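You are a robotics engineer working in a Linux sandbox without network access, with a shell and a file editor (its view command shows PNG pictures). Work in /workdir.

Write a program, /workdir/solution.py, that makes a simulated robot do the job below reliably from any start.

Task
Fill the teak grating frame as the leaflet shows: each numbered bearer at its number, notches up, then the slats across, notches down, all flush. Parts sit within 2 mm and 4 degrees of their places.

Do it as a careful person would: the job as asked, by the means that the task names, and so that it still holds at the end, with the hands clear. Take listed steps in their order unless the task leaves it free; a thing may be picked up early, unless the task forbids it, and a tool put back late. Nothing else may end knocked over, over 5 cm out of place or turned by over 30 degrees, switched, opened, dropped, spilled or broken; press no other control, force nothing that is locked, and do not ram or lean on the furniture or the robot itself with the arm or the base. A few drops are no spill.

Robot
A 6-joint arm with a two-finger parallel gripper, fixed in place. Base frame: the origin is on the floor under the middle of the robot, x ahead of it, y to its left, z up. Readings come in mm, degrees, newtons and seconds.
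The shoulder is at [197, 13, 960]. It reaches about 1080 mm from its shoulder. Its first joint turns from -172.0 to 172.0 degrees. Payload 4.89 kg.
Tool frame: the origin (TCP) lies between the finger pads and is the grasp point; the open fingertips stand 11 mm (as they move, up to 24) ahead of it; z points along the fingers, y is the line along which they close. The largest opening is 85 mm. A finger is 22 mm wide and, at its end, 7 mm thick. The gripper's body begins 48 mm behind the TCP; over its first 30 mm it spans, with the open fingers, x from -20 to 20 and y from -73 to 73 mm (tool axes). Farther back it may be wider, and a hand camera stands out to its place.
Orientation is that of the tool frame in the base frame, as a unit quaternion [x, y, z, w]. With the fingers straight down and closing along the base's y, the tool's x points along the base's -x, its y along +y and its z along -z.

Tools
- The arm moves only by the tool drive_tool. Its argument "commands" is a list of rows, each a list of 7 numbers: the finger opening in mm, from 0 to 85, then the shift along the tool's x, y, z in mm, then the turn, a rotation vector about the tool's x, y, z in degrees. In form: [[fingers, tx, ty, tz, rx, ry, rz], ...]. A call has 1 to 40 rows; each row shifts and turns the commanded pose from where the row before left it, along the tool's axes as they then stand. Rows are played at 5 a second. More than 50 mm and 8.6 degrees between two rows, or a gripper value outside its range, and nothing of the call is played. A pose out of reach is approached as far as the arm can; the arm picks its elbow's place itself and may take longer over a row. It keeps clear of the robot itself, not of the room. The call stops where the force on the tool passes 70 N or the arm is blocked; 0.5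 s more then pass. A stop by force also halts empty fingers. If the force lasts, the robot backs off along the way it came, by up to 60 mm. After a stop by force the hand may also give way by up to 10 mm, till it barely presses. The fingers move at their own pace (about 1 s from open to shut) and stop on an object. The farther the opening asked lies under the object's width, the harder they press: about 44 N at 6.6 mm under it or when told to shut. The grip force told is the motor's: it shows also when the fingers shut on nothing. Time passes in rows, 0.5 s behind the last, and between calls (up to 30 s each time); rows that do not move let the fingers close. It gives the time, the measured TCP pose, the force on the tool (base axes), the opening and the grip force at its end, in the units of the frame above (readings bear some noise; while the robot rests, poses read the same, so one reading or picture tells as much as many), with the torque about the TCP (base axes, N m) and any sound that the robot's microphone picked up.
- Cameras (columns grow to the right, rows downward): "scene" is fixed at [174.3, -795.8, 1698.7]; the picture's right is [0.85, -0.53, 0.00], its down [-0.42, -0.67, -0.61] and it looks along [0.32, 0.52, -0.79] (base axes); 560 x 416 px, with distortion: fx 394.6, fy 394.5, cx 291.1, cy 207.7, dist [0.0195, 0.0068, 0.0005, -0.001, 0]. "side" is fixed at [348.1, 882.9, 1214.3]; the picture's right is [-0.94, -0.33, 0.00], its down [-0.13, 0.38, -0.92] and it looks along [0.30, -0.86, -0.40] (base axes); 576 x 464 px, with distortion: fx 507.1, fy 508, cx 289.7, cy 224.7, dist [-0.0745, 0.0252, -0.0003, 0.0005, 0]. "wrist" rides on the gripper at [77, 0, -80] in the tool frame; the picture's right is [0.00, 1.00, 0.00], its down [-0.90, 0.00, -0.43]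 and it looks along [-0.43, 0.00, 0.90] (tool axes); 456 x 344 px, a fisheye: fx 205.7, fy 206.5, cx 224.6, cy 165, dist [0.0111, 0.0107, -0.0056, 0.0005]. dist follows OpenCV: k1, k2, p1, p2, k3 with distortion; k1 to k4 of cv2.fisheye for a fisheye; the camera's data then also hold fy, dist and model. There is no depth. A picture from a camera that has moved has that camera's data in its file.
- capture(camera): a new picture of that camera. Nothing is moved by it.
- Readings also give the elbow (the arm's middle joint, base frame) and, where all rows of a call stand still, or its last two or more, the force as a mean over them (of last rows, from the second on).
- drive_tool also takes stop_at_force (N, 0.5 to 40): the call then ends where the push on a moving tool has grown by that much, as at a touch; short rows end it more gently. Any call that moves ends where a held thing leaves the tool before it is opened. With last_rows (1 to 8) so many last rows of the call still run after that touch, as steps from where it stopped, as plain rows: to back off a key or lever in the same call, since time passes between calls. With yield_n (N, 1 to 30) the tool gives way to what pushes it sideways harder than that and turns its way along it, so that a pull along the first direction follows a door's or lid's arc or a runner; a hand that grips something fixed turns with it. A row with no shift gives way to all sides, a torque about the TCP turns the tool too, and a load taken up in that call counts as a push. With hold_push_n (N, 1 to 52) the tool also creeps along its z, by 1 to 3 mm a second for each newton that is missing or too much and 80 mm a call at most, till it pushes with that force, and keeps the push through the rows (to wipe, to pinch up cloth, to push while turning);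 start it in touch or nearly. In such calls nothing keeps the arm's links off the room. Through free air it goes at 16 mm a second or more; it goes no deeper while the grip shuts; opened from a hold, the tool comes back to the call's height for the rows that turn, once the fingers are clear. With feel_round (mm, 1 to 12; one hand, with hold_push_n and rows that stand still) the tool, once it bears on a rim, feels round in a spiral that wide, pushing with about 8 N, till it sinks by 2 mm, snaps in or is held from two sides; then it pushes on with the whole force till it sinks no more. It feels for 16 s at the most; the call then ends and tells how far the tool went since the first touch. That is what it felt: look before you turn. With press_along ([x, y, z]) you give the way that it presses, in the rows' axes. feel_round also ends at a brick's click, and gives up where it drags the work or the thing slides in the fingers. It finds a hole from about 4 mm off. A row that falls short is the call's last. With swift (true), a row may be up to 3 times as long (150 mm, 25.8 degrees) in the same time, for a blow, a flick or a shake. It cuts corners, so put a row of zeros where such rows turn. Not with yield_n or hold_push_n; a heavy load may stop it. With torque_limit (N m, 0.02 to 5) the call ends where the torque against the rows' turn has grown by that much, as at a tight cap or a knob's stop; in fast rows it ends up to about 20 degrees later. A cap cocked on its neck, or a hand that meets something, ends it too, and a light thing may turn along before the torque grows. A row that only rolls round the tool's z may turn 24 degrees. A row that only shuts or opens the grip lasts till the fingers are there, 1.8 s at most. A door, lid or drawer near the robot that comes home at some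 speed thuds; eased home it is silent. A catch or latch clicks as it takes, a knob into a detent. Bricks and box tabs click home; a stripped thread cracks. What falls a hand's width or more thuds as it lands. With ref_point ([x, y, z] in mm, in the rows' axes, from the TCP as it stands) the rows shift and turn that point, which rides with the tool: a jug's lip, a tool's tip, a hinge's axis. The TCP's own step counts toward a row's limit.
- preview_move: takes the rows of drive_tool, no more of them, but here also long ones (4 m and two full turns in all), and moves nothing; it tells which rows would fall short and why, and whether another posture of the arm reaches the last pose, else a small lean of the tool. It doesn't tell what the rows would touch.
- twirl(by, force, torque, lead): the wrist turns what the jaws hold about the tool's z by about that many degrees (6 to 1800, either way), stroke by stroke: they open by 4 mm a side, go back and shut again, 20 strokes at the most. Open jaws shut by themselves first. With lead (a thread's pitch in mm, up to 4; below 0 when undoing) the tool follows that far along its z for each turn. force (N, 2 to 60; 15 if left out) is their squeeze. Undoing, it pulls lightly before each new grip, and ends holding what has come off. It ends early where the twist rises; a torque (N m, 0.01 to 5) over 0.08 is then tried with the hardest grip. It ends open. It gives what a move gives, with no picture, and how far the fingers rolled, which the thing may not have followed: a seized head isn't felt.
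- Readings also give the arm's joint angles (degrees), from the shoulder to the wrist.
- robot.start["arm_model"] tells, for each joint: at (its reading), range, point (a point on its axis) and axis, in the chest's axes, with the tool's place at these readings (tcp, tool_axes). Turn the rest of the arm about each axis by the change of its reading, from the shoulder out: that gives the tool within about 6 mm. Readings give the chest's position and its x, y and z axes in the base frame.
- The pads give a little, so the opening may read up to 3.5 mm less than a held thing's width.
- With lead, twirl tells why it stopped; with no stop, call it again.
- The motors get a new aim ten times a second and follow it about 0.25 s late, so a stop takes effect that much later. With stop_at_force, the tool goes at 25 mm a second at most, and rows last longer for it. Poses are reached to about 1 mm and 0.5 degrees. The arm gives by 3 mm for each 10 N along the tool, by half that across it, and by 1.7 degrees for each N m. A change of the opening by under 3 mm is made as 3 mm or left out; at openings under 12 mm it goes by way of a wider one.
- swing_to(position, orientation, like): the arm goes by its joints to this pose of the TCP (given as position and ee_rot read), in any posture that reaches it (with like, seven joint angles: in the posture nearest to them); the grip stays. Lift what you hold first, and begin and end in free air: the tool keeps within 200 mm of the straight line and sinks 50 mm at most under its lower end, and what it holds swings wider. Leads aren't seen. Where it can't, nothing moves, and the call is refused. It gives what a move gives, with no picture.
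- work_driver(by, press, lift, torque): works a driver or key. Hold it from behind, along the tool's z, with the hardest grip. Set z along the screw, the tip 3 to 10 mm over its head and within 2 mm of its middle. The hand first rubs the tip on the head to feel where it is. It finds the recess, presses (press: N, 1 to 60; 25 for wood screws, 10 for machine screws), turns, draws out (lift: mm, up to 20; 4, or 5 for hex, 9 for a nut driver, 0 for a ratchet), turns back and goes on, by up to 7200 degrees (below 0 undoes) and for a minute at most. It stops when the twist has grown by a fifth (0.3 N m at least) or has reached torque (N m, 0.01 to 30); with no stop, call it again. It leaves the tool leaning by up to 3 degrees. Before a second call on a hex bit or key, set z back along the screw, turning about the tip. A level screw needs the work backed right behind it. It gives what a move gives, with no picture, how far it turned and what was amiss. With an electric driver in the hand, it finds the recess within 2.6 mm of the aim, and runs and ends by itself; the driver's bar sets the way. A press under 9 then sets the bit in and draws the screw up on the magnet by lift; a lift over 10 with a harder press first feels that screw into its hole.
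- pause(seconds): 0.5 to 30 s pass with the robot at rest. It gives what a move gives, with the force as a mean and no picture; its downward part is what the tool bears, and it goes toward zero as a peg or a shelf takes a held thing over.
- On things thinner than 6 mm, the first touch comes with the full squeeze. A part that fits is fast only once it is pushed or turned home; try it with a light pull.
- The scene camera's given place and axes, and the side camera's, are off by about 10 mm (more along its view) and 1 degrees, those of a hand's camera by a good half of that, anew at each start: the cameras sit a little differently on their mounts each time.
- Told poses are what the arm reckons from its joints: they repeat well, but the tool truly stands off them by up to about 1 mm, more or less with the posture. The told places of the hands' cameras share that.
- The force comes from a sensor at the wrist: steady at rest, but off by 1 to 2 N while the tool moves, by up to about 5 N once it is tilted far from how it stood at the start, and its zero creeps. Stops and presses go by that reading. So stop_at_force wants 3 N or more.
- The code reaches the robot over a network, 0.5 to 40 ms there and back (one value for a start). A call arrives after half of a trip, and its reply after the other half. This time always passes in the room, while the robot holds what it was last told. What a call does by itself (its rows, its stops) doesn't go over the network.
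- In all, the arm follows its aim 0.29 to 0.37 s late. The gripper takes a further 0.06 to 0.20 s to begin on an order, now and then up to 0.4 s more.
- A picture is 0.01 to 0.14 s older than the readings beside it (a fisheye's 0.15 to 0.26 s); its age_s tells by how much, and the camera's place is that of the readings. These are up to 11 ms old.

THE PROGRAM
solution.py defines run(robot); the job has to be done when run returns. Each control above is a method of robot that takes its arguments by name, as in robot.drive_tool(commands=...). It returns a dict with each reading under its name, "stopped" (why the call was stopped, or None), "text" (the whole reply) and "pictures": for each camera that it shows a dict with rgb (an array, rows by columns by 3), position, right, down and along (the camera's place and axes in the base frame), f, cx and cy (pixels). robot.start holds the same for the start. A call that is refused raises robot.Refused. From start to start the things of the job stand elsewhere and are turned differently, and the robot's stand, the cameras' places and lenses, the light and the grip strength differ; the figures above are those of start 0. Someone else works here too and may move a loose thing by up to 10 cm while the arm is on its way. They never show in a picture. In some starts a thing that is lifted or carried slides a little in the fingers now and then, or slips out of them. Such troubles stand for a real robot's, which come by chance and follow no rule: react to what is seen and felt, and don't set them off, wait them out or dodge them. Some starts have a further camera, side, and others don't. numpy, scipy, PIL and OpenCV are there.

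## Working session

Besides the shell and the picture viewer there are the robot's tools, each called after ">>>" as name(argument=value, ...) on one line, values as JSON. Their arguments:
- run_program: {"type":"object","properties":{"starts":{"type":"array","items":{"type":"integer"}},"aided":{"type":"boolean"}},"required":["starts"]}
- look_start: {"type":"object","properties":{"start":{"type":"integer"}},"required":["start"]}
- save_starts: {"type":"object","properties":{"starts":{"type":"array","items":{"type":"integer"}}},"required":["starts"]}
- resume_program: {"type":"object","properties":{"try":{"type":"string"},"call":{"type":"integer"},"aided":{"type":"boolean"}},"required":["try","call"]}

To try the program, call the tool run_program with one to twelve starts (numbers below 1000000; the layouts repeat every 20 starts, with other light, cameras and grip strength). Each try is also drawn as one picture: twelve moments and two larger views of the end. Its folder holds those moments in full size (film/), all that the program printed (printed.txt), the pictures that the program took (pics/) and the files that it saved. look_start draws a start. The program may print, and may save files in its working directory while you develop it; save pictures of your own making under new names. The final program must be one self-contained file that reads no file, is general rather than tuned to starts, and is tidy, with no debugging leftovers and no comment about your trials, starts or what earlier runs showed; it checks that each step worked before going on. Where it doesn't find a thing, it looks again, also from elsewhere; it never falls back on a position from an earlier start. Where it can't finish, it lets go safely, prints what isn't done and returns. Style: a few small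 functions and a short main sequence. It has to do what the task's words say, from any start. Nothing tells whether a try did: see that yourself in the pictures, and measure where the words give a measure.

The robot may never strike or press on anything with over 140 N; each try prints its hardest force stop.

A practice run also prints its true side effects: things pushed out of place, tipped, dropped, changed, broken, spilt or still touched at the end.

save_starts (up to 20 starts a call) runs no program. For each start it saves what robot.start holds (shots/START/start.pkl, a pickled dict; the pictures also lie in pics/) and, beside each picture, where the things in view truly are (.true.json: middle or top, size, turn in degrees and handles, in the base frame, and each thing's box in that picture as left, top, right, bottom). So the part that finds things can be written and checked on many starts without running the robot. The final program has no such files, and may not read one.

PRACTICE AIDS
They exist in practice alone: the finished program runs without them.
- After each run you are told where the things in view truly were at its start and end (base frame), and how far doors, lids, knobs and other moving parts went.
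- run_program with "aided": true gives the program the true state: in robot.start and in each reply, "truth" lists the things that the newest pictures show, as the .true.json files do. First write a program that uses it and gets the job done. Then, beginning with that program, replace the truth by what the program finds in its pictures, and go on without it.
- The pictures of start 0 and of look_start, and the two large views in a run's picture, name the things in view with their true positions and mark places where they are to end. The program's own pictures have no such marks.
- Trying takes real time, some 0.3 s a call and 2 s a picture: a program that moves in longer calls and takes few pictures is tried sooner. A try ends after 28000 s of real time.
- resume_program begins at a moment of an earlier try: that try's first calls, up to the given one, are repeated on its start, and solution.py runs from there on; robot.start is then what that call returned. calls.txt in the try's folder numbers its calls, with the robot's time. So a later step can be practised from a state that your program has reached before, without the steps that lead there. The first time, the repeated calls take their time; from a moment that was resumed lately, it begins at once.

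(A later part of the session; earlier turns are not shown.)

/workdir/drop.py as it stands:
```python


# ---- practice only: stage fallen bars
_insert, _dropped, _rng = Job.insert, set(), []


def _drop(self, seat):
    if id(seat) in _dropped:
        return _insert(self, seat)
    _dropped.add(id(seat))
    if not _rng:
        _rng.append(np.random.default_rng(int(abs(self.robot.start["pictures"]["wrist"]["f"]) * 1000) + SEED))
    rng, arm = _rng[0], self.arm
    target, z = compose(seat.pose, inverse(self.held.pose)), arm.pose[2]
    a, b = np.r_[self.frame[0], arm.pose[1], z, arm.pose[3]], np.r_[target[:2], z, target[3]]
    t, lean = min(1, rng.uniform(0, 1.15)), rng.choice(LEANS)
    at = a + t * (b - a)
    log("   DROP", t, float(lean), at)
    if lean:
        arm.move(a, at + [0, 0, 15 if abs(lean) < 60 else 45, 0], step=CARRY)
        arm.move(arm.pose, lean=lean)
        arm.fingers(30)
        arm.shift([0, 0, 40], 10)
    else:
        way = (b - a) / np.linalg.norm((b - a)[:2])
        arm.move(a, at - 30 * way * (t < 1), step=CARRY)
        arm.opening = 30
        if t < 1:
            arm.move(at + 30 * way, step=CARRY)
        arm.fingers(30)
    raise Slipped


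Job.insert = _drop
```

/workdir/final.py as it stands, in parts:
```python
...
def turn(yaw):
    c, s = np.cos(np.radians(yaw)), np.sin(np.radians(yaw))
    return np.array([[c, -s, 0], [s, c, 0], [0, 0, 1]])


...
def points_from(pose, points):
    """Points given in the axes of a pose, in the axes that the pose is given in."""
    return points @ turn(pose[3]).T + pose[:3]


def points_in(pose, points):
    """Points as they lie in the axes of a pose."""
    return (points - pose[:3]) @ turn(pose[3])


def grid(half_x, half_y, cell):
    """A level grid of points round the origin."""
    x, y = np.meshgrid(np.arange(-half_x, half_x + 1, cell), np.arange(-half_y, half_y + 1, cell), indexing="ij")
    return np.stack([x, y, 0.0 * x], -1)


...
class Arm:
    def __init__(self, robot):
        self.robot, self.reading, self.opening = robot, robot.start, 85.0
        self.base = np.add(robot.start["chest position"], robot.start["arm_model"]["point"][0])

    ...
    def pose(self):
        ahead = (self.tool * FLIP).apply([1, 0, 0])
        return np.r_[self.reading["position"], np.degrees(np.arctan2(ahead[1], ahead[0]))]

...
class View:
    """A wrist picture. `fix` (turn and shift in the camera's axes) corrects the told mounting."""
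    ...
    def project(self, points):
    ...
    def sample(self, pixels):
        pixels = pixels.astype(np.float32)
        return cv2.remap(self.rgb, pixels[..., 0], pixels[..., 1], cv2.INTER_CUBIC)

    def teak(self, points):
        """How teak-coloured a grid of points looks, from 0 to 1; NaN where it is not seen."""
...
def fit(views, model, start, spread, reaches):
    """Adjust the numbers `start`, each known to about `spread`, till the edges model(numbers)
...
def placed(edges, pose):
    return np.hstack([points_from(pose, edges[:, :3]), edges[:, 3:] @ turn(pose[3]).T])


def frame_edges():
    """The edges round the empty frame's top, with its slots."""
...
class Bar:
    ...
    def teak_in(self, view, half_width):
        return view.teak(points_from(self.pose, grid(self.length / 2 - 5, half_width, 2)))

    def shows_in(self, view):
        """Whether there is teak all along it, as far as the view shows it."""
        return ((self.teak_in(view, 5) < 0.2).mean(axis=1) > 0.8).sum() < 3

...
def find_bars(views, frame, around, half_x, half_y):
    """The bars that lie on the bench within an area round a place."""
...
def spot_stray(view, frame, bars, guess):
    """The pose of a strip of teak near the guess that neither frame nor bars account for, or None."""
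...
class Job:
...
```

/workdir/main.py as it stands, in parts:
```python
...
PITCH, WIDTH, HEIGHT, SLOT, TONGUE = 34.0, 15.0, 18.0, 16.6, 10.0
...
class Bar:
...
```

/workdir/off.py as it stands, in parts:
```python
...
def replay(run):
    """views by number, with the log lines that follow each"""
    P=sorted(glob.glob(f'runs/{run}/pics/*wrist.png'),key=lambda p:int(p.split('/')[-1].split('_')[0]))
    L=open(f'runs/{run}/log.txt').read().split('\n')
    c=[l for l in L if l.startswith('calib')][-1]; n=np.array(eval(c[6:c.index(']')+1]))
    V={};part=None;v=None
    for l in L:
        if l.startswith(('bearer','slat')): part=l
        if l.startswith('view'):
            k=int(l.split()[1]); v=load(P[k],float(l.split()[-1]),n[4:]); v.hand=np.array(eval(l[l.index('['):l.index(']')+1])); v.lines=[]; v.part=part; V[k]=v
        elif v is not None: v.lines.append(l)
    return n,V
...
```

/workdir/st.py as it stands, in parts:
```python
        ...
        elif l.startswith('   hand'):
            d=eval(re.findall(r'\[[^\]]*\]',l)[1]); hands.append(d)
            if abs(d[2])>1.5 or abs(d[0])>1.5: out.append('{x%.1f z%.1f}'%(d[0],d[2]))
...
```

```bash
cd /workdir; (cat final.py; grep -v '^    log(' drop.py; echo "SEED=11"; echo "LEANS=[0,0,0,55,-55]") > solution.py; python3 -c "import solution"; cat > chk.py <<'EOF'
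import sys,glob
for f in sorted(sum([glob.glob(f'runs/{a}*/calls.txt') for a in sys.argv[1:]],[])):
    L=open(f).read().strip().split('\n'); print(f,L[-1])
EOF
```

```text
(no output)
```

>>> run_program(starts=[4,11])

```text
start 4: the program ran to its end; ended at 1749 s after 1187 calls; force stops 0; side effects: none; picture: runs/026_start4/film.png
truly, at the start (base frame, mm): grating bearer middle [789.0, 367.0, 749.0], turned 0.0 degrees; grating bearer middle [748.0, 574.0, 749.0], turned 162.0 degrees; grating bearer middle [722.0, 273.0, 749.0], turned 2.0 degrees; grating bearer middle [731.0, 418.0, 749.0], turned 3.0 degrees; grating bearer middle [735.0, 322.0, 749.0], turned 0.0 degrees; grating bearer middle [645.0, 468.0, 749.0], turned -4.0 degrees; grating slat middle [704.0, -176.0, 749.0], turned 7.0 degrees; grating slat middle [649.0, -230.0, 749.0], turned 0.0 degrees; grating slat middle [703.0, -270.0, 749.0], turned 1.0 degrees; grating slat middle [703.0, -307.0, 749.0], turned 2.0 degrees; grating slat middle [670.0, -354.0, 749.0], turned 2.0 degrees; grating slat middle [645.0, -403.0, 749.0], turned 2.0 degrees; grating slat middle [673.0, -480.0, 749.0], turned 1.0 degrees
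truly, at the end (base frame, mm): grating bearer middle [690.0, 308.0, 749.0], turned 0.0 degrees; grating bearer middle [812.0, 537.0, 749.0], turned 163.0 degrees; grating bearer middle [722.0, 273.0, 749.0], turned 2.0 degrees; grating bearer middle [731.0, 418.0, 749.0], turned 3.0 degrees; grating bearer middle [735.0, 324.0, 749.0], turned 0.0 degrees; grating bearer middle [645.0, 468.0, 749.0], turned -4.0 degrees; grating slat middle [704.0, -176.0, 749.0], turned 7.0 degrees; grating slat middle [649.0, -230.0, 749.0], turned 0.0 degrees; grating slat middle [703.0, -270.0, 749.0], turned 1.0 degrees; grating slat middle [703.0, -307.0, 749.0], turned 2.0 degrees; grating slat middle [670.0, -354.0, 749.0], turned 2.0 degrees; grating slat middle [645.0, -403.0, 749.0], turned 2.0 degrees; grating slat middle [673.0, -480.0, 749.0], turned 1.0 degrees
Stopped: a bar would not go in
Not in the frame: bearer 1, bearer 2, bearer 3, bearer 4, bearer 5, bearer 6, slat 1, slat 2, slat 3, slat 4, slat 5, slat 6, slat 7

start 11: the program ran to its end; ended at 2385 s after 1230 calls; force stops 1, the hardest at 70 N; side effects: none; picture: runs/026_start11/film.png
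truly, at the start (base frame, mm): grating bearer middle [729.0, 321.0, 749.0], turned -179.0 degrees; grating bearer middle [621.0, 502.0, 749.0], turned 15.0 degrees; grating bearer middle [668.0, 225.0, 749.0], turned 0.0 degrees; grating bearer middle [666.0, 367.0, 749.0], turned 0.0 degrees; grating bearer middle [686.0, 271.0, 749.0], turned 1.0 degrees; grating bearer middle [619.0, 411.0, 749.0], turned 6.0 degrees; grating slat middle [806.0, -230.0, 749.0], turned 175.0 degrees; grating slat middle [669.0, -278.0, 749.0], turned 1.0 degrees; grating slat middle [623.0, -320.0, 749.0], turned -1.0 degrees; grating slat middle [604.0, -354.0, 749.0], turned 180.0 degrees; grating slat middle [670.0, -400.0, 749.0], turned 4.0 degrees; grating slat middle [647.0, -455.0, 749.0], turned -4.0 degrees; grating slat middle [630.0, -504.0, 749.0], turned 176.0 degrees
truly, at the end (base frame, mm): grating bearer middle [567.0, 0.0, 758.0], turned -90.0 degrees; grating bearer middle [601.0, -1.0, 758.0], turned 90.0 degrees; grating bearer middle [635.0, 0.0, 758.0], turned 90.0 degrees; grating bearer middle [669.0, 0.0, 758.0], turned 90.0 degrees; grating bearer middle [703.0, 0.0, 758.0], turned 90.0 degrees; grating bearer middle [737.0, 0.0, 758.0], turned 90.0 degrees; grating slat middle [652.0, 102.0, 758.0], turned -180.0 degrees; grating slat middle [652.0, 68.0, 758.0], turned 0.0 degrees; grating slat middle [652.0, 34.0, 758.0], turned 0.0 degrees; grating slat middle [652.0, 0.0, 758.0], turned 180.0 degrees; grating slat middle [652.0, -34.0, 758.0], turned 0.0 degrees; grating slat middle [653.0, -99.0, 763.0], turned 0.0 degrees; grating slat middle [630.0, -504.0, 749.0], turned 176.0 degrees; leaflet middle [1047.0, 2.0, 873.0], turned -92.0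 degrees
Stopped: the arm was stopped in row 4: the force on the tool passed its limit at 70 N (the readings are from after the stop); the commanded pose is now the measured one
Not in the frame: slat 6, slat 7
```

```bash
cd /workdir; cat > trace.py <<'EOF'


# ---- practice only: tracing
def _fmt(x):
    if isinstance(x, Bar): return np.round(np.r_[x.pose, x.length], 1).tolist()
    if isinstance(x, (np.ndarray, float)): return np.round(x, 2).tolist()
    if isinstance(x, (list, tuple)): return [_fmt(y) for y in x if not isinstance(y, View)]
    return x


def log(*a):
    with open("log.txt", "a") as f:
        print(*[_fmt(x) for x in a if not isinstance(x, View)], file=f)


def _wrap(cls, name, after):
    old = getattr(cls, name)

    def new(self, *a, **k):
        try:
            r = old(self, *a, **k)
        except Trouble as e:
            log("   !", name, repr(e)[:60]); raise
        after(self, r, *a, **k)
        return r
    setattr(cls, name, new)


_wrap(Job, "look", lambda s, r: log("view", len(s.mounts), s.arm.pose, s.arm.reading["width"]))
_wrap(Job, "measure_frame", lambda s, r: log("calib", np.r_[s.frame, s.fix]))
_wrap(Job, "survey", lambda s, r, *a: [log("loose", b.pose, b.length) for b in s.loose])
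_wrap(Job, "inspect", lambda s, r, g: log("   inspect", g.pose, g.length, "->", r, len(s.loose)))
_wrap(Job, "plan_grip", lambda s, r, b: log("   plan", b, r))
_wrap(Job, "take", lambda s, r, b, g: log("   take", b, r, s.arm.reading["width"]))
_wrap(Job, "set_down", lambda s, r, tip=0: log("   set down", s.arm.pose, tip))
_wrap(Job, "check_hand", lambda s, r: log("   hand", r, r - s.held.pose))
_wrap(Job, "insert", lambda s, r, seat: log("   insert", r, s.arm.pose))
_wrap(Job, "track", lambda s, r, L: log("   track", r[0]))
_wrap(Job, "grab", lambda s, r, b, d: log("   grab", b, d, r))
_wrap(Job, "note_if_flush", lambda s, r, seat, top: log("   press", top and top - s.frame[2], r))
_wrap(Job, "retrieve", lambda s, r, L: log("RETRIEVE", r, s.arm.reading["time_s"]))
_wrap(Job, "seat_bar", lambda s, r, seat: log("SEAT", r, s.arm.reading["time_s"]))
_wrap(Arm, "touch", lambda s, r, a, l: log("   touch", a, r))
_wrap(Arm, "grip", lambda s, r: log("   grip", r, s.pose, s.reading["force"]))
_wrap(Arm, "wiggle", lambda s, r, size: log("   wiggle", size, s.pose[2]))
_wrap(Bar, "tip_needed", lambda s, r, v, on_side: log("   tip", on_side, r))
_fill = Job.fill


def _named(self, seat):
    log("bearer" if seat.is_bearer else "slat", len(self.filled) + 1, self.arm.reading["time_s"])
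    _fill(self, seat)


Job.fill = _named
EOF
cat > mk.py <<'EOF'
import sys
s=open('final.py').read()
if len(sys.argv)>1: s+=open('trace.py').read()
if len(sys.argv)>2: s+=open('drop.py').read()+f'SEED={sys.argv[1]}\nLEANS={sys.argv[2]}\n'
open('solution.py','w').write(s)
EOF
python3 mk.py 11 '[0,0,0,55,-55]'; python3 -c "import solution"
```

```text
(no output)
```

>>> run_program(starts=[4,11])

```text
start 4: the program ran to its end; ended at 2534 s after 1287 calls; force stops 0; side effects: none; picture: runs/027_start4/film.png
truly, at the start (base frame, mm): grating bearer middle [789.0, 367.0, 749.0], turned 0.0 degrees; grating bearer middle [748.0, 574.0, 749.0], turned 162.0 degrees; grating bearer middle [722.0, 273.0, 749.0], turned 2.0 degrees; grating bearer middle [731.0, 418.0, 749.0], turned 3.0 degrees; grating bearer middle [735.0, 322.0, 749.0], turned 0.0 degrees; grating bearer middle [645.0, 468.0, 749.0], turned -4.0 degrees; grating slat middle [704.0, -176.0, 749.0], turned 7.0 degrees; grating slat middle [649.0, -230.0, 749.0], turned 0.0 degrees; grating slat middle [703.0, -270.0, 749.0], turned 1.0 degrees; grating slat middle [703.0, -307.0, 749.0], turned 2.0 degrees; grating slat middle [670.0, -354.0, 749.0], turned 2.0 degrees; grating slat middle [645.0, -403.0, 749.0], turned 2.0 degrees; grating slat middle [673.0, -480.0, 749.0], turned 1.0 degrees
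truly, at the end (base frame, mm): grating bearer middle [617.0, 50.0, 758.0], turned 90.0 degrees; grating bearer middle [651.0, 50.0, 758.0], turned -90.0 degrees; grating bearer middle [685.0, 50.0, 758.0], turned 90.0 degrees; grating bearer middle [719.0, 50.0, 758.0], turned 90.0 degrees; grating bearer middle [753.0, 50.0, 758.0], turned 90.0 degrees; grating bearer middle [787.0, 50.0, 758.0], turned 90.0 degrees; grating slat middle [702.0, 152.0, 758.0], turned 0.0 degrees; grating slat middle [702.0, 118.0, 758.0], turned 0.0 degrees; grating slat middle [702.0, 84.0, 758.0], turned 0.0 degrees; grating slat middle [702.0, 50.0, 758.0], turned 0.0 degrees; grating slat middle [702.0, 16.0, 758.0], turned 0.0 degrees; grating slat middle [702.0, -18.0, 758.0], turned 0.0 degrees; grating slat middle [702.0, -52.0, 758.0], turned 0.0 degrees; leaflet middle [1071.0, 32.0, 873.0], turned -74.0 degrees

start 11: the program ran to its end; ended at 2508 s after 1309 calls; force stops 1, the hardest at 73 N; side effects: none; picture: runs/027_start11/film.png
truly, at the start (base frame, mm): grating bearer middle [729.0, 321.0, 749.0], turned -179.0 degrees; grating bearer middle [621.0, 502.0, 749.0], turned 15.0 degrees; grating bearer middle [668.0, 225.0, 749.0], turned 0.0 degrees; grating bearer middle [666.0, 367.0, 749.0], turned 0.0 degrees; grating bearer middle [686.0, 271.0, 749.0], turned 1.0 degrees; grating bearer middle [619.0, 411.0, 749.0], turned 6.0 degrees; grating slat middle [806.0, -230.0, 749.0], turned 175.0 degrees; grating slat middle [669.0, -278.0, 749.0], turned 1.0 degrees; grating slat middle [623.0, -320.0, 749.0], turned -1.0 degrees; grating slat middle [604.0, -354.0, 749.0], turned 180.0 degrees; grating slat middle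 [670.0, -400.0, 749.0], turned 4.0 degrees; grating slat middle [647.0, -455.0, 749.0], turned -4.0 degrees; grating slat middle [630.0, -504.0, 749.0], turned 176.0 degrees
truly, at the end (base frame, mm): grating bearer middle [567.0, 0.0, 758.0], turned -90.0 degrees; grating bearer middle [601.0, 0.0, 758.0], turned 90.0 degrees; grating bearer middle [635.0, 0.0, 758.0], turned 90.0 degrees; grating bearer middle [669.0, 0.0, 758.0], turned 90.0 degrees; grating bearer middle [703.0, 0.0, 758.0], turned 90.0 degrees; grating bearer middle [737.0, 0.0, 758.0], turned 90.0 degrees; grating slat middle [652.0, 102.0, 758.0], turned 180.0 degrees; grating slat middle [652.0, 68.0, 758.0], turned 0.0 degrees; grating slat middle [652.0, 34.0, 758.0], turned 0.0 degrees; grating slat middle [652.0, 0.0, 758.0], turned 180.0 degrees; grating slat middle [652.0, -34.0, 758.0], turned 0.0 degrees; grating slat middle [653.0, -99.0, 763.0], turned 0.0 degrees; grating slat middle [630.0, -504.0, 749.0], turned 176.0 degrees; leaflet middle [1047.0, 2.0, 873.0], turned -92.0 degrees
Stopped: the arm was stopped in row 4: the force on the tool passed its limit at 73 N (the readings are from after the stop); the commanded pose is now the measured one
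Not in the frame: slat 6, slat 7
```

```bash
cd /workdir; awk '/^slat 6/{p=1} p' runs/027_start11/log.txt | grep -v "^view" | cut -c1-130 | head -70; echo ...; grep -v "^view" runs/027_start11/log.txt | tail -14 | cut -c1-130; echo; awk '/^bearer 1/{p=1} /^bearer 2/{p=0} p' runs/027_start4/log.txt | grep -v "^view" | cut -c1-130 | head -40
```

```text
...
   ! grab Slipped('a bar left the fingers')
   ! retrieve Slipped('a bar left the fingers')
   track [698.4, -96.2, 767.1, 2.0, 241.8]
   touch [698.4, -96.2, 807.1, 2.0] 774.5
   touch [592.07, -99.91, 807.1, 2.0] 773.9
   ! grip Slipped('a bar left the fingers')
   ! grab Slipped('a bar left the fingers')
   ! retrieve Slipped('a bar left the fingers')
   track [698.0, -96.8, 767.1, 3.0, 241.8]
   touch [698.0, -96.8, 807.1, 3.0] 774.0
   touch [804.25, -91.23, 807.1, 3.0] 772.2
   grip 24.8 [804.1, -90.5, 781.3, 2.18] [-2.2, 2.6, -0.8]
   ! grab Trouble('the arm was stopped in row 4: the force on the tool
   ! retrieve Trouble('the arm was stopped in row 4: the force on the tool

bearer 1 70.2
   inspect [787.0, 365.18, 757.4, 0.23] 316.66 -> [787.9, 365.7, 757.4, 0.2, 317.4] 14
   plan [787.9, 365.7, 757.4, 0.2, 319.5] [17.0, 0.0, -9.0, 0.0]
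   grip 14.8 [771.3, 366.4, 766.9, -0.0] [-0.3, -0.1, 0.2]
   take [788.1, 366.2, 757.4, 0.1, 319.5] True 14.8
   DROP 0.8 0.0 [632.36, 97.66, 812.4, 72.4]
   ! seat_bar Slipped()
   track [648.2, 146.1, 766.4, 64.0, 319.5]
   touch [648.2, 146.1, 806.4, 64.0] 784.1
   grip 14.8 [648.2, 145.8, 794.4, 64.01] [0.2, -0.1, 0.5]
   grab [648.2, 146.1, 784.1, 64.0, 319.5] 14 True
   set down [701.1, 354.7, 767.3, -0.23] 0
RETRIEVE False 149.0
   track [686.1, 353.2, 766.4, 0.0, 319.5]
   touch [686.1, 353.2, 806.4, 0.0] 756.8
   tip False 0
RETRIEVE True 178.7
   inspect [686.1, 353.2, 756.8, 0.0] 319.5 -> [696.2, 354.0, 757.4, -0.2, 317.7] 14
   plan [696.2, 354.0, 757.4, -0.2, 319.5] [17.0, 0.0, -9.0, 0.0]
   grip 14.8 [679.2, 355.2, 766.8, -0.34] [0.2, 0.8, 1.7]
   take [696.3, 354.6, 757.4, -0.2, 319.5] True 14.8
   hand [17.03, 0.33, -9.15, 0.04] [-0.08, 0.33, 0.25, 0.04]
   wiggle 1.2 778.4
   wiggle 1.6 775.5
   insert True [616.3, 32.7, 774.5, 89.84]
   touch [615.8, 49.3, 781.4, 89.94] 766.2
   press -0.2 True
SEAT True 226.7
```

```bash
cd /workdir; python3 - <<'EOF'
import glob,cv2,numpy as np
P=sorted(glob.glob('runs/026_start4/pics/*wrist.png'),key=lambda p:int(p.split('/')[-1].split('_')[0]))
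print(len(P))
ims=[]
for k in list(range(16,36)):
    im=cv2.imread(P[k]); im=cv2.resize(im,None,fx=.8,fy=.8,interpolation=cv2.INTER_AREA); cv2.putText(im,str(k),(5,15),0,.5,(0,255,255),1); ims.append(im)
cv2.imwrite('v/s4.png',np.vstack([np.hstack(ims[i:i+5]) for i in range(0,20,5)]))
EOF
```

```text
368
```

View /workdir/v/s4.png

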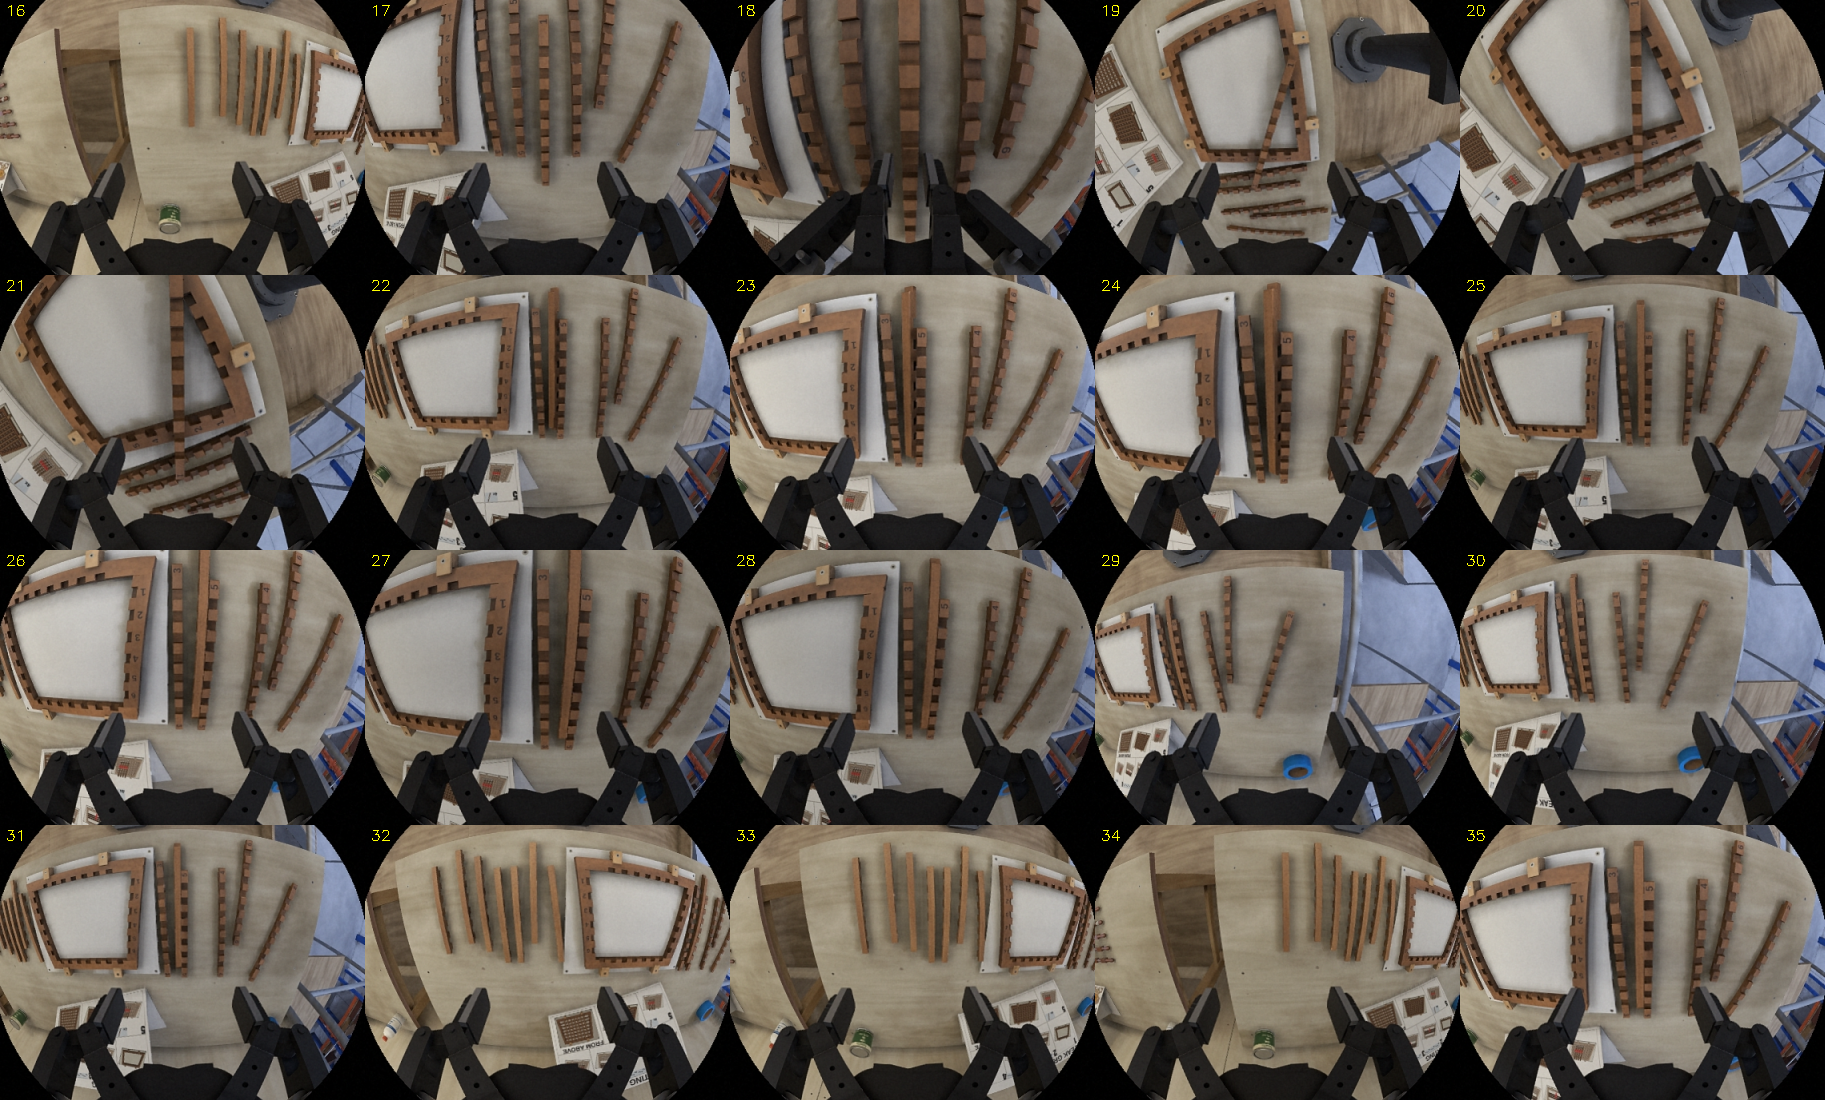

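```bash
cd /workdir; cat > off2.py <<'EOF'
import glob,json
import numpy as np, cv2
from final import *
np.set_printoptions(suppress=True,precision=1,linewidth=200)
def load(f,fix,opening=85):
    d=json.load(open(f[:-3]+'json')); d={k:(np.array(v) if isinstance(v,list) else v) for k,v in d.items()}; d['rgb']=cv2.imread(f)[:,:,::-1].copy()
    r=d['right']; yaw=np.degrees(np.arctan2(-r[0],r[1]))
    return View(d,np.r_[d['position']+turn(yaw)@[77.3,0,-80.2],yaw],opening,fix)
def pics(run): return sorted(glob.glob(f'runs/{run}/pics/*wrist.png'),key=lambda p:int(p.split('/')[-1].split('_')[0]))
def calib(run):
    c=[l for l in open(f'runs/{run}/log.txt') if l.startswith('calib')][-1]; return np.array(eval(c[6:c.index(']')+1]))
def arr(l,k=0):
    import re
    return np.array(eval(re.findall(r'\[[^\]]*\]',l)[k]))
def replay(run):
    P=pics(run); n=calib(run); V={};v=None
    for l in open(f'runs/{run}/log.txt'):
        if l.startswith('view'):
            k=int(l.split()[1]); v=load(P[k],n[4:],float(l.split()[-1])); v.lines=[]; V[k]=v
        elif v is not None: v.lines.append(l)
    return n,V
EOF
python3 - <<'EOF'
from off2 import *
n=calib('027_start4')
for run in ['026_start4','027_start4']:
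    P=pics(run); V={k:load(P[k],n[4:]) for k in range(11,30)}
    L=find_bars([V[k] for k in range(11,17)],n[:4],n[:4],480,800)
    print(run)
    for b in L:
        if b.pose[1]>n[1]: print('  ',b.pose,round(b.length,1),b.shows_in(V[17]),((b.teak_in(V[17],5)<0.2).mean(axis=1)>0.8).sum())
    for b in find_bars([V[17]],n[:4],np.array([787,365,757,0]),270,270): print('  seen',b.pose,round(b.length,1))
EOF
grep -n "DROP\|^slat\|^bearer" runs/027_start11/log.txt | tail -4;  awk '/^slat 12/{p=1} p' runs/027_start11/log.txt | grep -v "^view" | cut -c1-130 | head -50
```

```text
026_start4
   [705.5 733.  757.4   1. ] 121.2 False 40
   [643.8 466.2 757.4  -3.9] 267.2 True 0
   [720.8 269.2 757.4   3.3] 296.3 True 0
   [729.2 417.  757.4   3.5] 287.4 True 0
   [732.4 320.2 757.4  -0.1] 277.4 True 0
   [746.  571.5 757.4 -17.6] 306.2 True 0
   [787.  364.7 757.4   0.2] 318.1 True 0
  seen [728.5 570.5 757.4 -20.4] 272.9
  seen [733.7 321.8 757.4  -0. ] 275.9
  seen [746.3 416.8 757.4   3.3] 253.7
  seen [787.7 365.8 757.4   0.3] 318.3
027_start4
   [643.8 466.6 757.4  -3.7] 267.7 True 0
   [720.8 268.9 757.4   3.4] 296.7 True 0
   [729.3 417.  757.4   3.6] 288.1 True 0
   [732.6 321.  757.4  -0.3] 278.4 True 0
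   [746.1 571.8 757.4 -17.6] 305.9 True 0
   [787.  365.2 757.4   0.2] 316.7 True 0
  seen [728.3 570.2 757.4 -20.3] 271.1
  seen [689.2 461.2 757.4  -3.8] 175.6
  seen [746.4 416.6 757.4   3.1] 253.1
  seen [747.4 322.1 757.4  -0.2] 247.8
  seen [787.9 365.7 757.4   0.2] 317.4
460:slat 11 1734.0
467:   DROP 0.51 -55.0 [638.5, -214.11, 823.5, 2.03]
488:slat 12 1810.8
495:   DROP 1 55.0 [625.17, -67.73, 823.3, 0.0]
slat 12 1810.8
   inspect [646.41, -454.2, 758.1, -4.35] 242.36 -> [646.7, -454.2, 758.1, -4.3, 242.4] 2
   plan [646.7, -454.2, 758.1, -4.3, 241.8] [27.0, 0.0, -18.5, 0.0]
   grip 14.9 [620.3, -452.2, 776.7, -4.47] [-1.5, 0.5, -0.5]
   take [647.3, -454.4, 758.1, -4.3, 241.8] True 14.9
   DROP 1 55.0 [625.17, -67.73, 823.3, 0.0]
   ! seat_bar Slipped()
   track [697.2, -96.0, 767.1, 2.0, 241.8]
   touch [697.2, -96.0, 807.1, 2.0] 774.1
   ! grip Slipped('a bar left the fingers')
   ! grab Slipped('a bar left the fingers')
   ! retrieve Slipped('a bar left the fingers')
   track [698.0, -95.6, 767.1, 2.0, 241.8]
   touch [698.0, -95.6, 807.1, 2.0] 774.4
   grip 0.0 [699.3, -97.3, 798.2, 1.95] [-2.7, -3.0, 13.7]
   grab [698.0, -95.6, 774.4, 2.0, 241.8] 14 False
RETRIEVE False 1906.6
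   track [697.7, -95.7, 767.1, 2.0, 241.8]
   touch [697.7, -95.7, 807.1, 2.0] 774.2
   touch [661.45, -96.97, 807.1, 2.0] 774.1
   grip 0.0 [662.8, -98.0, 798.2, 2.29] [-2.7, -0.2, 15.2]
   grab [697.7, -95.7, 774.1, 2.0, 241.8] 14 False
RETRIEVE False 1949.0
   track [697.3, -95.0, 767.1, 2.0, 241.8]
   touch [697.3, -95.0, 807.1, 2.0] 774.5
   touch [733.55, -93.73, 807.1, 2.0] 774.2
   ! grip Slipped('a bar left the fingers')
   ! grab Slipped('a bar left the fingers')
   ! retrieve Slipped('a bar left the fingers')
   track [698.3, -96.2, 767.1, 2.0, 241.8]
   touch [698.3, -96.2, 807.1, 2.0] 774.1
   touch [625.8, -98.73, 807.1, 2.0] 773.9
   grip 0.0 [626.5, -99.5, 797.7, 1.95] [-2.5, 0.8, 15.1]
   grab [698.3, -96.2, 773.9, 2.0, 241.8] 14 False
RETRIEVE False 2033.6
   track [697.1, -94.9, 767.1, 2.0, 241.8]
   touch [697.1, -94.9, 807.1, 2.0] 774.3
   touch [769.6, -92.37, 807.1, 2.0] 772.3
   grip 0.0 [771.2, -94.4, 799.3, 1.95] [-2.5, -4.0, 14.2]
   grab [697.1, -94.9, 772.3, 2.0, 241.8] 14 False
RETRIEVE False 2077.0
   track [696.2, -96.1, 767.1, 3.0, 241.8]
   touch [696.2, -96.1, 807.1, 3.0] 774.5
   touch [589.95, -101.67, 807.1, 3.0] 774.6
   ! grip Slipped('a bar left the fingers')
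   ! grab Slipped('a bar left the fingers')
   ! retrieve Slipped('a bar left the fingers')
   track [697.5, -96.8, 767.1, 2.0, 241.8]
   touch [697.5, -96.8, 807.1, 2.0] 774.3
   touch [803.83, -93.09, 807.1, 2.0] 772.2
```

```bash
cd /workdir; awk '/capture/{c++} c>=21 && c<=25' runs/026_start4/calls.txt | tr '\n' ';'; echo; python3 - <<'EOF'
from off2 import *
n=calib('027_start4'); F=n[:4]
P=pics('026_start4'); V={k:load(P[k],n[4:]) for k in range(11,60)}
L=[b for b in find_bars([V[k] for k in range(11,17)],F,F,480,800) if b.shows_in(V[17]) and b.length<315]
for k in (22,23,24):
    p=spot_stray(V[k],F,L,Bar(np.r_[V[k].hand[:2],F[2],0],319.5)); print(k,V[k].hand,p)
def ripple(b,view):
    colours = view.sample(view.project(points_from(b.pose, grid(2.5 * PITCH, 4, 1))))
    shade = np.log(np.maximum(colours, 8))
    wave = np.exp(2j * np.pi * np.arange(len(shade)) / PITCH) / len(shade)
    return abs(np.einsum("xyc,x->yc", shade - shade.mean(axis=0), wave)).mean(axis=1)*100
b=Bar(np.r_[p[:2],757.4,p[3]],319.5); print(ripple(b,V[24]))
im=cv2.resize(V[24].lens['rgb'][:,:,::-1],None,fx=3,fy=3,interpolation=cv2.INTER_CUBIC)
for y in (-4,4):
    q=(V[24].project(points_from(b.pose,np.array([[x,y,0] for x in range(-85,86,10)])))+.5)*3
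    cv2.polylines(im,[q.astype(np.int32)],False,(0,255,0),1)
cv2.imwrite('v/j.png',im[:800,400:1000])
for k in range(25,60): print(k,V[k].hand,end='; ')
EOF
```

```text
78 113.8 s capture;79 118.2 s drive_tool;80 121.5 s drive_tool;81 122.8 s drive_tool;82 124.0 s drive_tool;83 125.7 s drive_tool;84 129.0 s drive_tool;85 130.9 s drive_tool;86 132.4 s drive_tool;87 136.2 s drive_tool;88 137.3 s drive_tool;89 145.9 s drive_tool;90 147.4 s drive_tool;91 148.8 s drive_tool;92 150.9 s drive_tool;93 152.0 s drive_tool;94 152.0 s capture;95 156.9 s drive_tool;96 158.0 s drive_tool;97 158.0 s capture;98 162.8 s drive_tool;99 164.0 s drive_tool;100 164.0 s capture;101 168.3 s drive_tool;102 174.0 s drive_tool;103 175.3 s drive_tool;104 176.4 s drive_tool;105 178.1 s drive_tool;106 180.6 s drive_tool;107 182.5 s drive_tool;108 184.4 s drive_tool;109 185.7 s drive_tool;110 187.8 s drive_tool;111 188.9 s drive_tool;112 189.0 s capture;113 193.8 s drive_tool;114 195.0 s drive_tool;
22 [ 701.3  283.5 1005.7   -0.1] [684.8 300.  766.4   0. ]
23 [680.5 300.7 926.3  -0. ] [676.  300.7 766.4   0. ]
24 [676.  302.  886.5  -0.1] [674.5 302.  766.4   0. ]
[0.2 0.4 0.5 0.8 0.5 0.3 0.3 1.  2.2]
25 [ 674.5  301.6 1005.9   -0.1]; 26 [719.4 272.5 926.3   1.7]; 27 [701.6 270.5 886.2   1.7]; 28 [690.3 269.1 926.8   2.1]; 29 [ 670.8  579.2 1054.3   -0.6]; 30 [ 702.4  458.6 1055.7   -0.2]; 31 [ 701.9  308.8 1056.2   -0.1]; 32 [ 698.6 -211.8 1053.3   -0.1]; 33 [ 699.  -361.8 1057.2   -0.6]; 34 [ 699.5 -511.4 1055.6   -0.1]; 35 [675.7 305.6 928.2  -0.1]; 36 [737.  572.9 927.3 -18. ]; 37 [718.6 415.7 927.2   3.4]; 38 [723.7 321.7 927.1   0.4]; 39 [ 694.7  549.9 1055.4   -0.1]; 40 [ 762.3  458.6 1056.5   -0.1]; 41 [ 761.3  308.7 1056.3   -0.6]; 42 [ 762.1 -211.5 1055.5   -0. ]; 43 [ 759.1 -361.5 1056.3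   -0. ]; 44 [ 738.  -496.5 1056.5   -0.4]; 45 [674.1 306.3 927.   -0.5]; 46 [735.8 573.2 927.1 -17.6]; 47 [720.  416.1 926.3   2.7]; 48 [723.8 320.9 927.6   0.4]; 49 [ 640.1  606.9 1054.8   -0.1]; 50 [ 641.5  458.4 1056.7   -0.1]; 51 [ 641.5  308.5 1056.5   -0.5]; 52 [ 639.7 -211.6 1057.3   -0.5]; 53 [ 640.4 -361.8 1056.4   -0. ]; 54 [ 639.  -510.9 1056.6   -0.3]; 55 [676.1 305.6 926.1  -0.3]; 56 [710.3 268.2 927.6   2.7]; 57 [718.5 414.9 926.6   3.6]; 58 [723.2 322.9 928.1  -0.2]; 59 [ 722.3  321.4 1005.7   -0.1]; 
```

View /workdir/v/j.png

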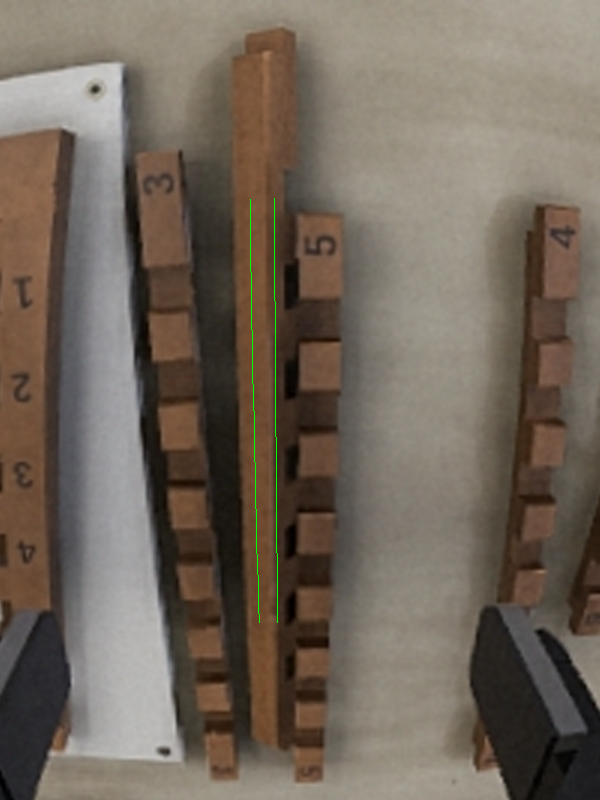

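```bash
cd /workdir; cat > t7.py <<'EOF'
from off2 import *
import final
n=calib('027_start4'); print(n.round(2).tolist())
P=pics('026_start4'); fix=n[4:].copy(); V={k:load(P[k],fix) for k in range(1,30)}
E=frame_edges()
def model(x):
    fix[:]=x[4:]; return placed(E,x[:4])
x,s=fit([V[k] for k in range(2,11)],model,n,[5,5,.001,1,.5,.5,.5,5,5,5],(7,4,2,1.5)); print(x.round(2).tolist(),s)
oldfit=final.fit
def spy(*a):
    r=oldfit(*a)
    if abs(r[0][1]-270)<15: print('    start',np.array(a[2]),'->',r[0],round(r[1],2))
    return r
final.fit=spy
for dz in (-.3,0,.3):
  for df in (0,.1):
    F=x[:4]+[0,0,dz,0]; fix[:]=x[4:]+df
    L=find_bars([V[k] for k in range(11,17)],F,F,480,800)
    print(dz,df,[(round(b.pose[1]),b.shows_in(V[17])) for b in L if 200<b.pose[1]<300])
fix[:]=x[4:]; F=x[:4]
pts=grid(200,120,1)+[720,330,748.4]
im=[np.nan_to_num(V[k].teak(pts))*255 for k in (12,13,17)]
cv2.imwrite('v/j.png',cv2.resize(np.hstack(im),None,fx=2,fy=2))
EOF
python3 t7.py
```

```text
[700.8, 49.21, 766.4, -0.06, -0.65, 0.18, 0.55, 1.68, -1.13, -5.47]
[700.93, 48.95, 766.4, -0.19, -0.69, 0.12, 0.68, 1.62, -1.29, -5.6] 0.9337748344370861
    start [449.9 264.  757.1 -90.  136.3] -> [449.9 264.  757.1 -90.  136.3] 0.0
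    start [719.7 269.3 757.1   2.  297.9] -> [720.7 261.5 757.1  -0.1 295.5] 0.83
-0.3 0 []
    start [451.  269.1 757.1 -89.  131.8] -> [451.  269.1 757.1 -89.  131.8] 0.0
    start [435.7 260.1 757.1  86.  121.7] -> [435.7 260.1 757.1  86.  121.7] 0.0
    start [719.6 271.3 757.1   2.  297.8] -> [720.2 269.8 757.1   3.1 296.3] 0.83
-0.3 0.1 [(270, np.True_)]
    start [449.9 264.  757.4 -90.  136.3] -> [449.9 264.  757.4 -90.  136.3] 0.0
    start [434.3 259.4 757.4  86.  117.4] -> [434.3 259.4 757.4  86.  117.4] 0.0
    start [719.7 269.3 757.4   2.  297.9] -> [720.5 261.5 757.4  -0.1 294.9] 0.84
0 0 []
    start [451.  269.1 757.4 -89.  131.8] -> [451.  269.1 757.4 -89.  131.8] 0.0
    start [435.7 260.1 757.4  86.  121.7] -> [435.7 260.1 757.4  86.  121.7] 0.0
    start [719.6 271.3 757.4   2.  297.7] -> [720.2 269.9 757.4   3.1 296. ] 0.83
0 0.1 [(270, np.True_)]
    start [449.9 263.3 757.7 -90.  137.8] -> [449.9 263.3 757.7 -90.  137.8] 0.0
    start [720.4 270.4 757.7   2.  296.4] -> [720.8 269.  757.7   3.2 296.2] 0.84
0.3 0 [(269, np.True_)]
    start [449.9 267.  757.7 -90.  136.3] -> [449.9 267.  757.7 -90.  136.3] 0.0
    start [434.8 261.6 757.7  86.  118.8] -> [434.8 261.6 757.7  86.  118.8] 0.0
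    start [718.9 271.3 757.7   2.  296.5] -> [720.1 269.9 757.7   3.1 295.9] 0.83
0.3 0.1 [(270, np.True_)][ WARN:0@9.404] global loadsave.cpp:1063 imwrite_ Unsupported depth image for selected encoder is fallbacked to CV_8U.
```

View /workdir/v/j.png

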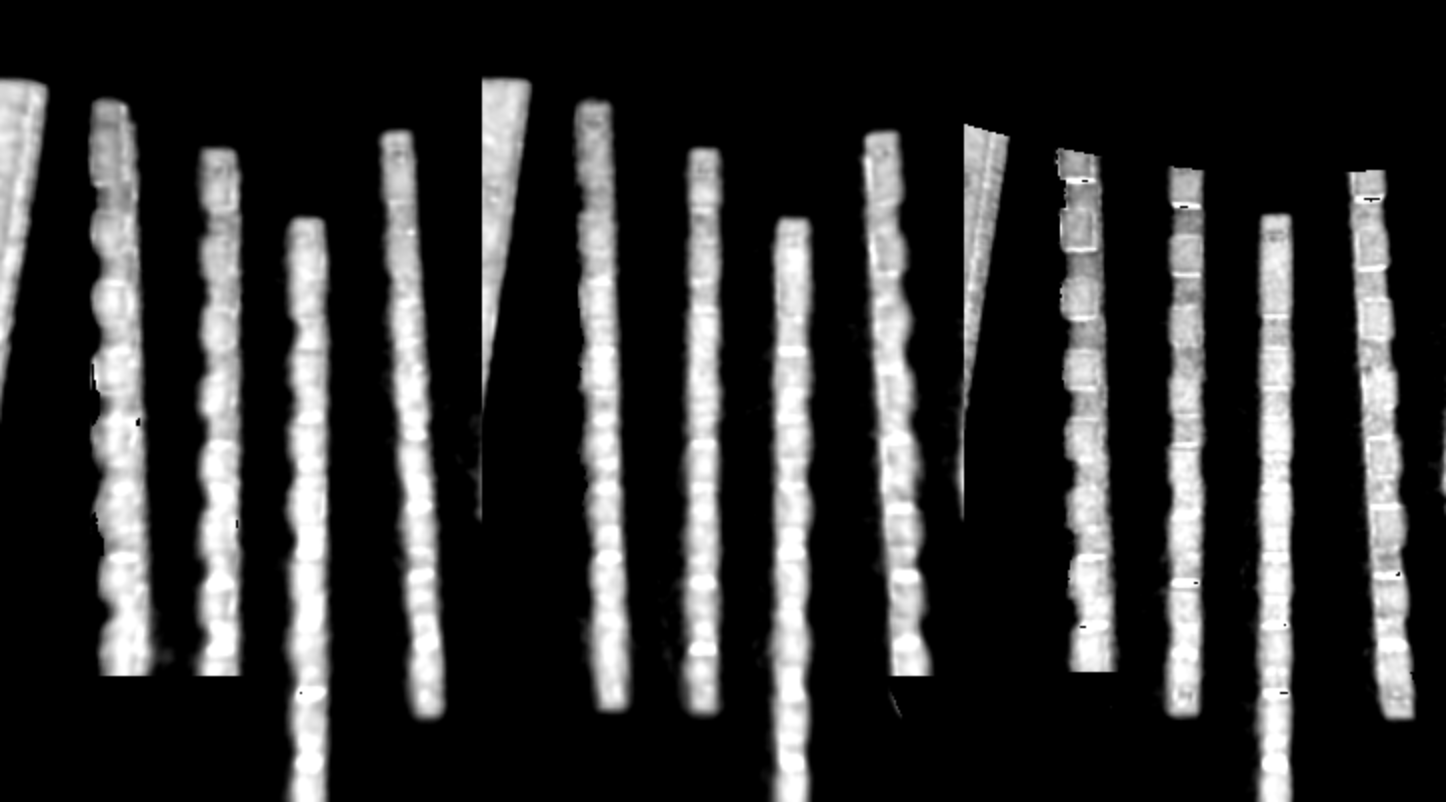

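```bash
cd /workdir; cat > t8.py <<'EOF'
from off2 import *
import final,sys
def truth(s):
    T={}
    for f in glob.glob(f'shots/{s%20}/pics/*.true.json'):
        for t in json.load(open(f))['things']:
            if 'grating' in t['name']: T[tuple(t['centre'])]=t
    return [np.r_[t['centre'][:2],t['yaw'],t['size'][0]] for t in T.values()]
runs=[r.split('/')[1] for r in sorted(glob.glob('runs/0*')) if r[5:8] in ('015','016','017','018','020','024','027')]
data=[]
for run in runs:
    n=calib(run); P=pics(run); data.append((run,n,[load(P[k],n[4:].copy()) for k in range(11,17)],truth(int(run.split('start')[1]))))
oldfit=final.fit; so=Bar.stands_out_in
rng=np.random.default_rng(0)
for reaches in eval(sys.argv[1]):
    final.fit=lambda v,m,s,sp,r: oldfit(v,m,s,sp,reaches) if reaches else (np.array(s),1)
    E=[];miss=[];extra=0
    for run,n,V,T in data:
        L=find_bars(V,n[:4],n[:4],480,800); used=set()
        for t in T:
            d=[np.r_[points_in(np.r_[t[:2],0,t[2]],b.pose[:3])[:2],(b.pose[3]-t[2]+90)%180-90,b.length-t[3]] for b in L]
            i=int(np.argmin([abs(x[1])+abs(x[0])/5 for x in d]))
            if abs(d[i][1])>14: miss.append((run,t[3]))
            else: E.append(d[i]); used.add(i)
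        extra+=sum(b.length>200 for i,b in enumerate(L) if i not in used)
    E=np.array(E); print(reaches,'miss',miss,'extra',extra,'rms',np.sqrt((E**2).mean(0)).round(2),'max',abs(E).max(0),'mean len',E[:,3].mean().round(1),'n>4',(abs(E[:,1])>4).sum(),flush=True)
EOF
python3 t8.py '[(5,3,2),(3,2),(2,1.5),()]'
```

```text
(5, 3, 2) miss [('015_start17', np.float64(242.0)), ('016_start17', np.float64(242.0))] extra 0 rms [0.9 0.8 0.4 1.2] max [2.7 4.1 1.8 7.1] mean len -0.6 n>4 1
(3, 2) miss [] extra 2 rms [0.9 0.8 0.4 1.2] max [2.7 3.4 1.9 6.5] mean len -0.6 n>4 0
(2, 1.5) miss [] extra 1 rms [0.9 0.7 0.3 1.1] max [2.7 2.7 0.8 6.2] mean len -0.6 n>4 0
() miss [] extra 8 rms [1.1 1.2 0.4 2.4] max [3.3 4.6 1.  4.9] mean len -2.1 n>4 2
```

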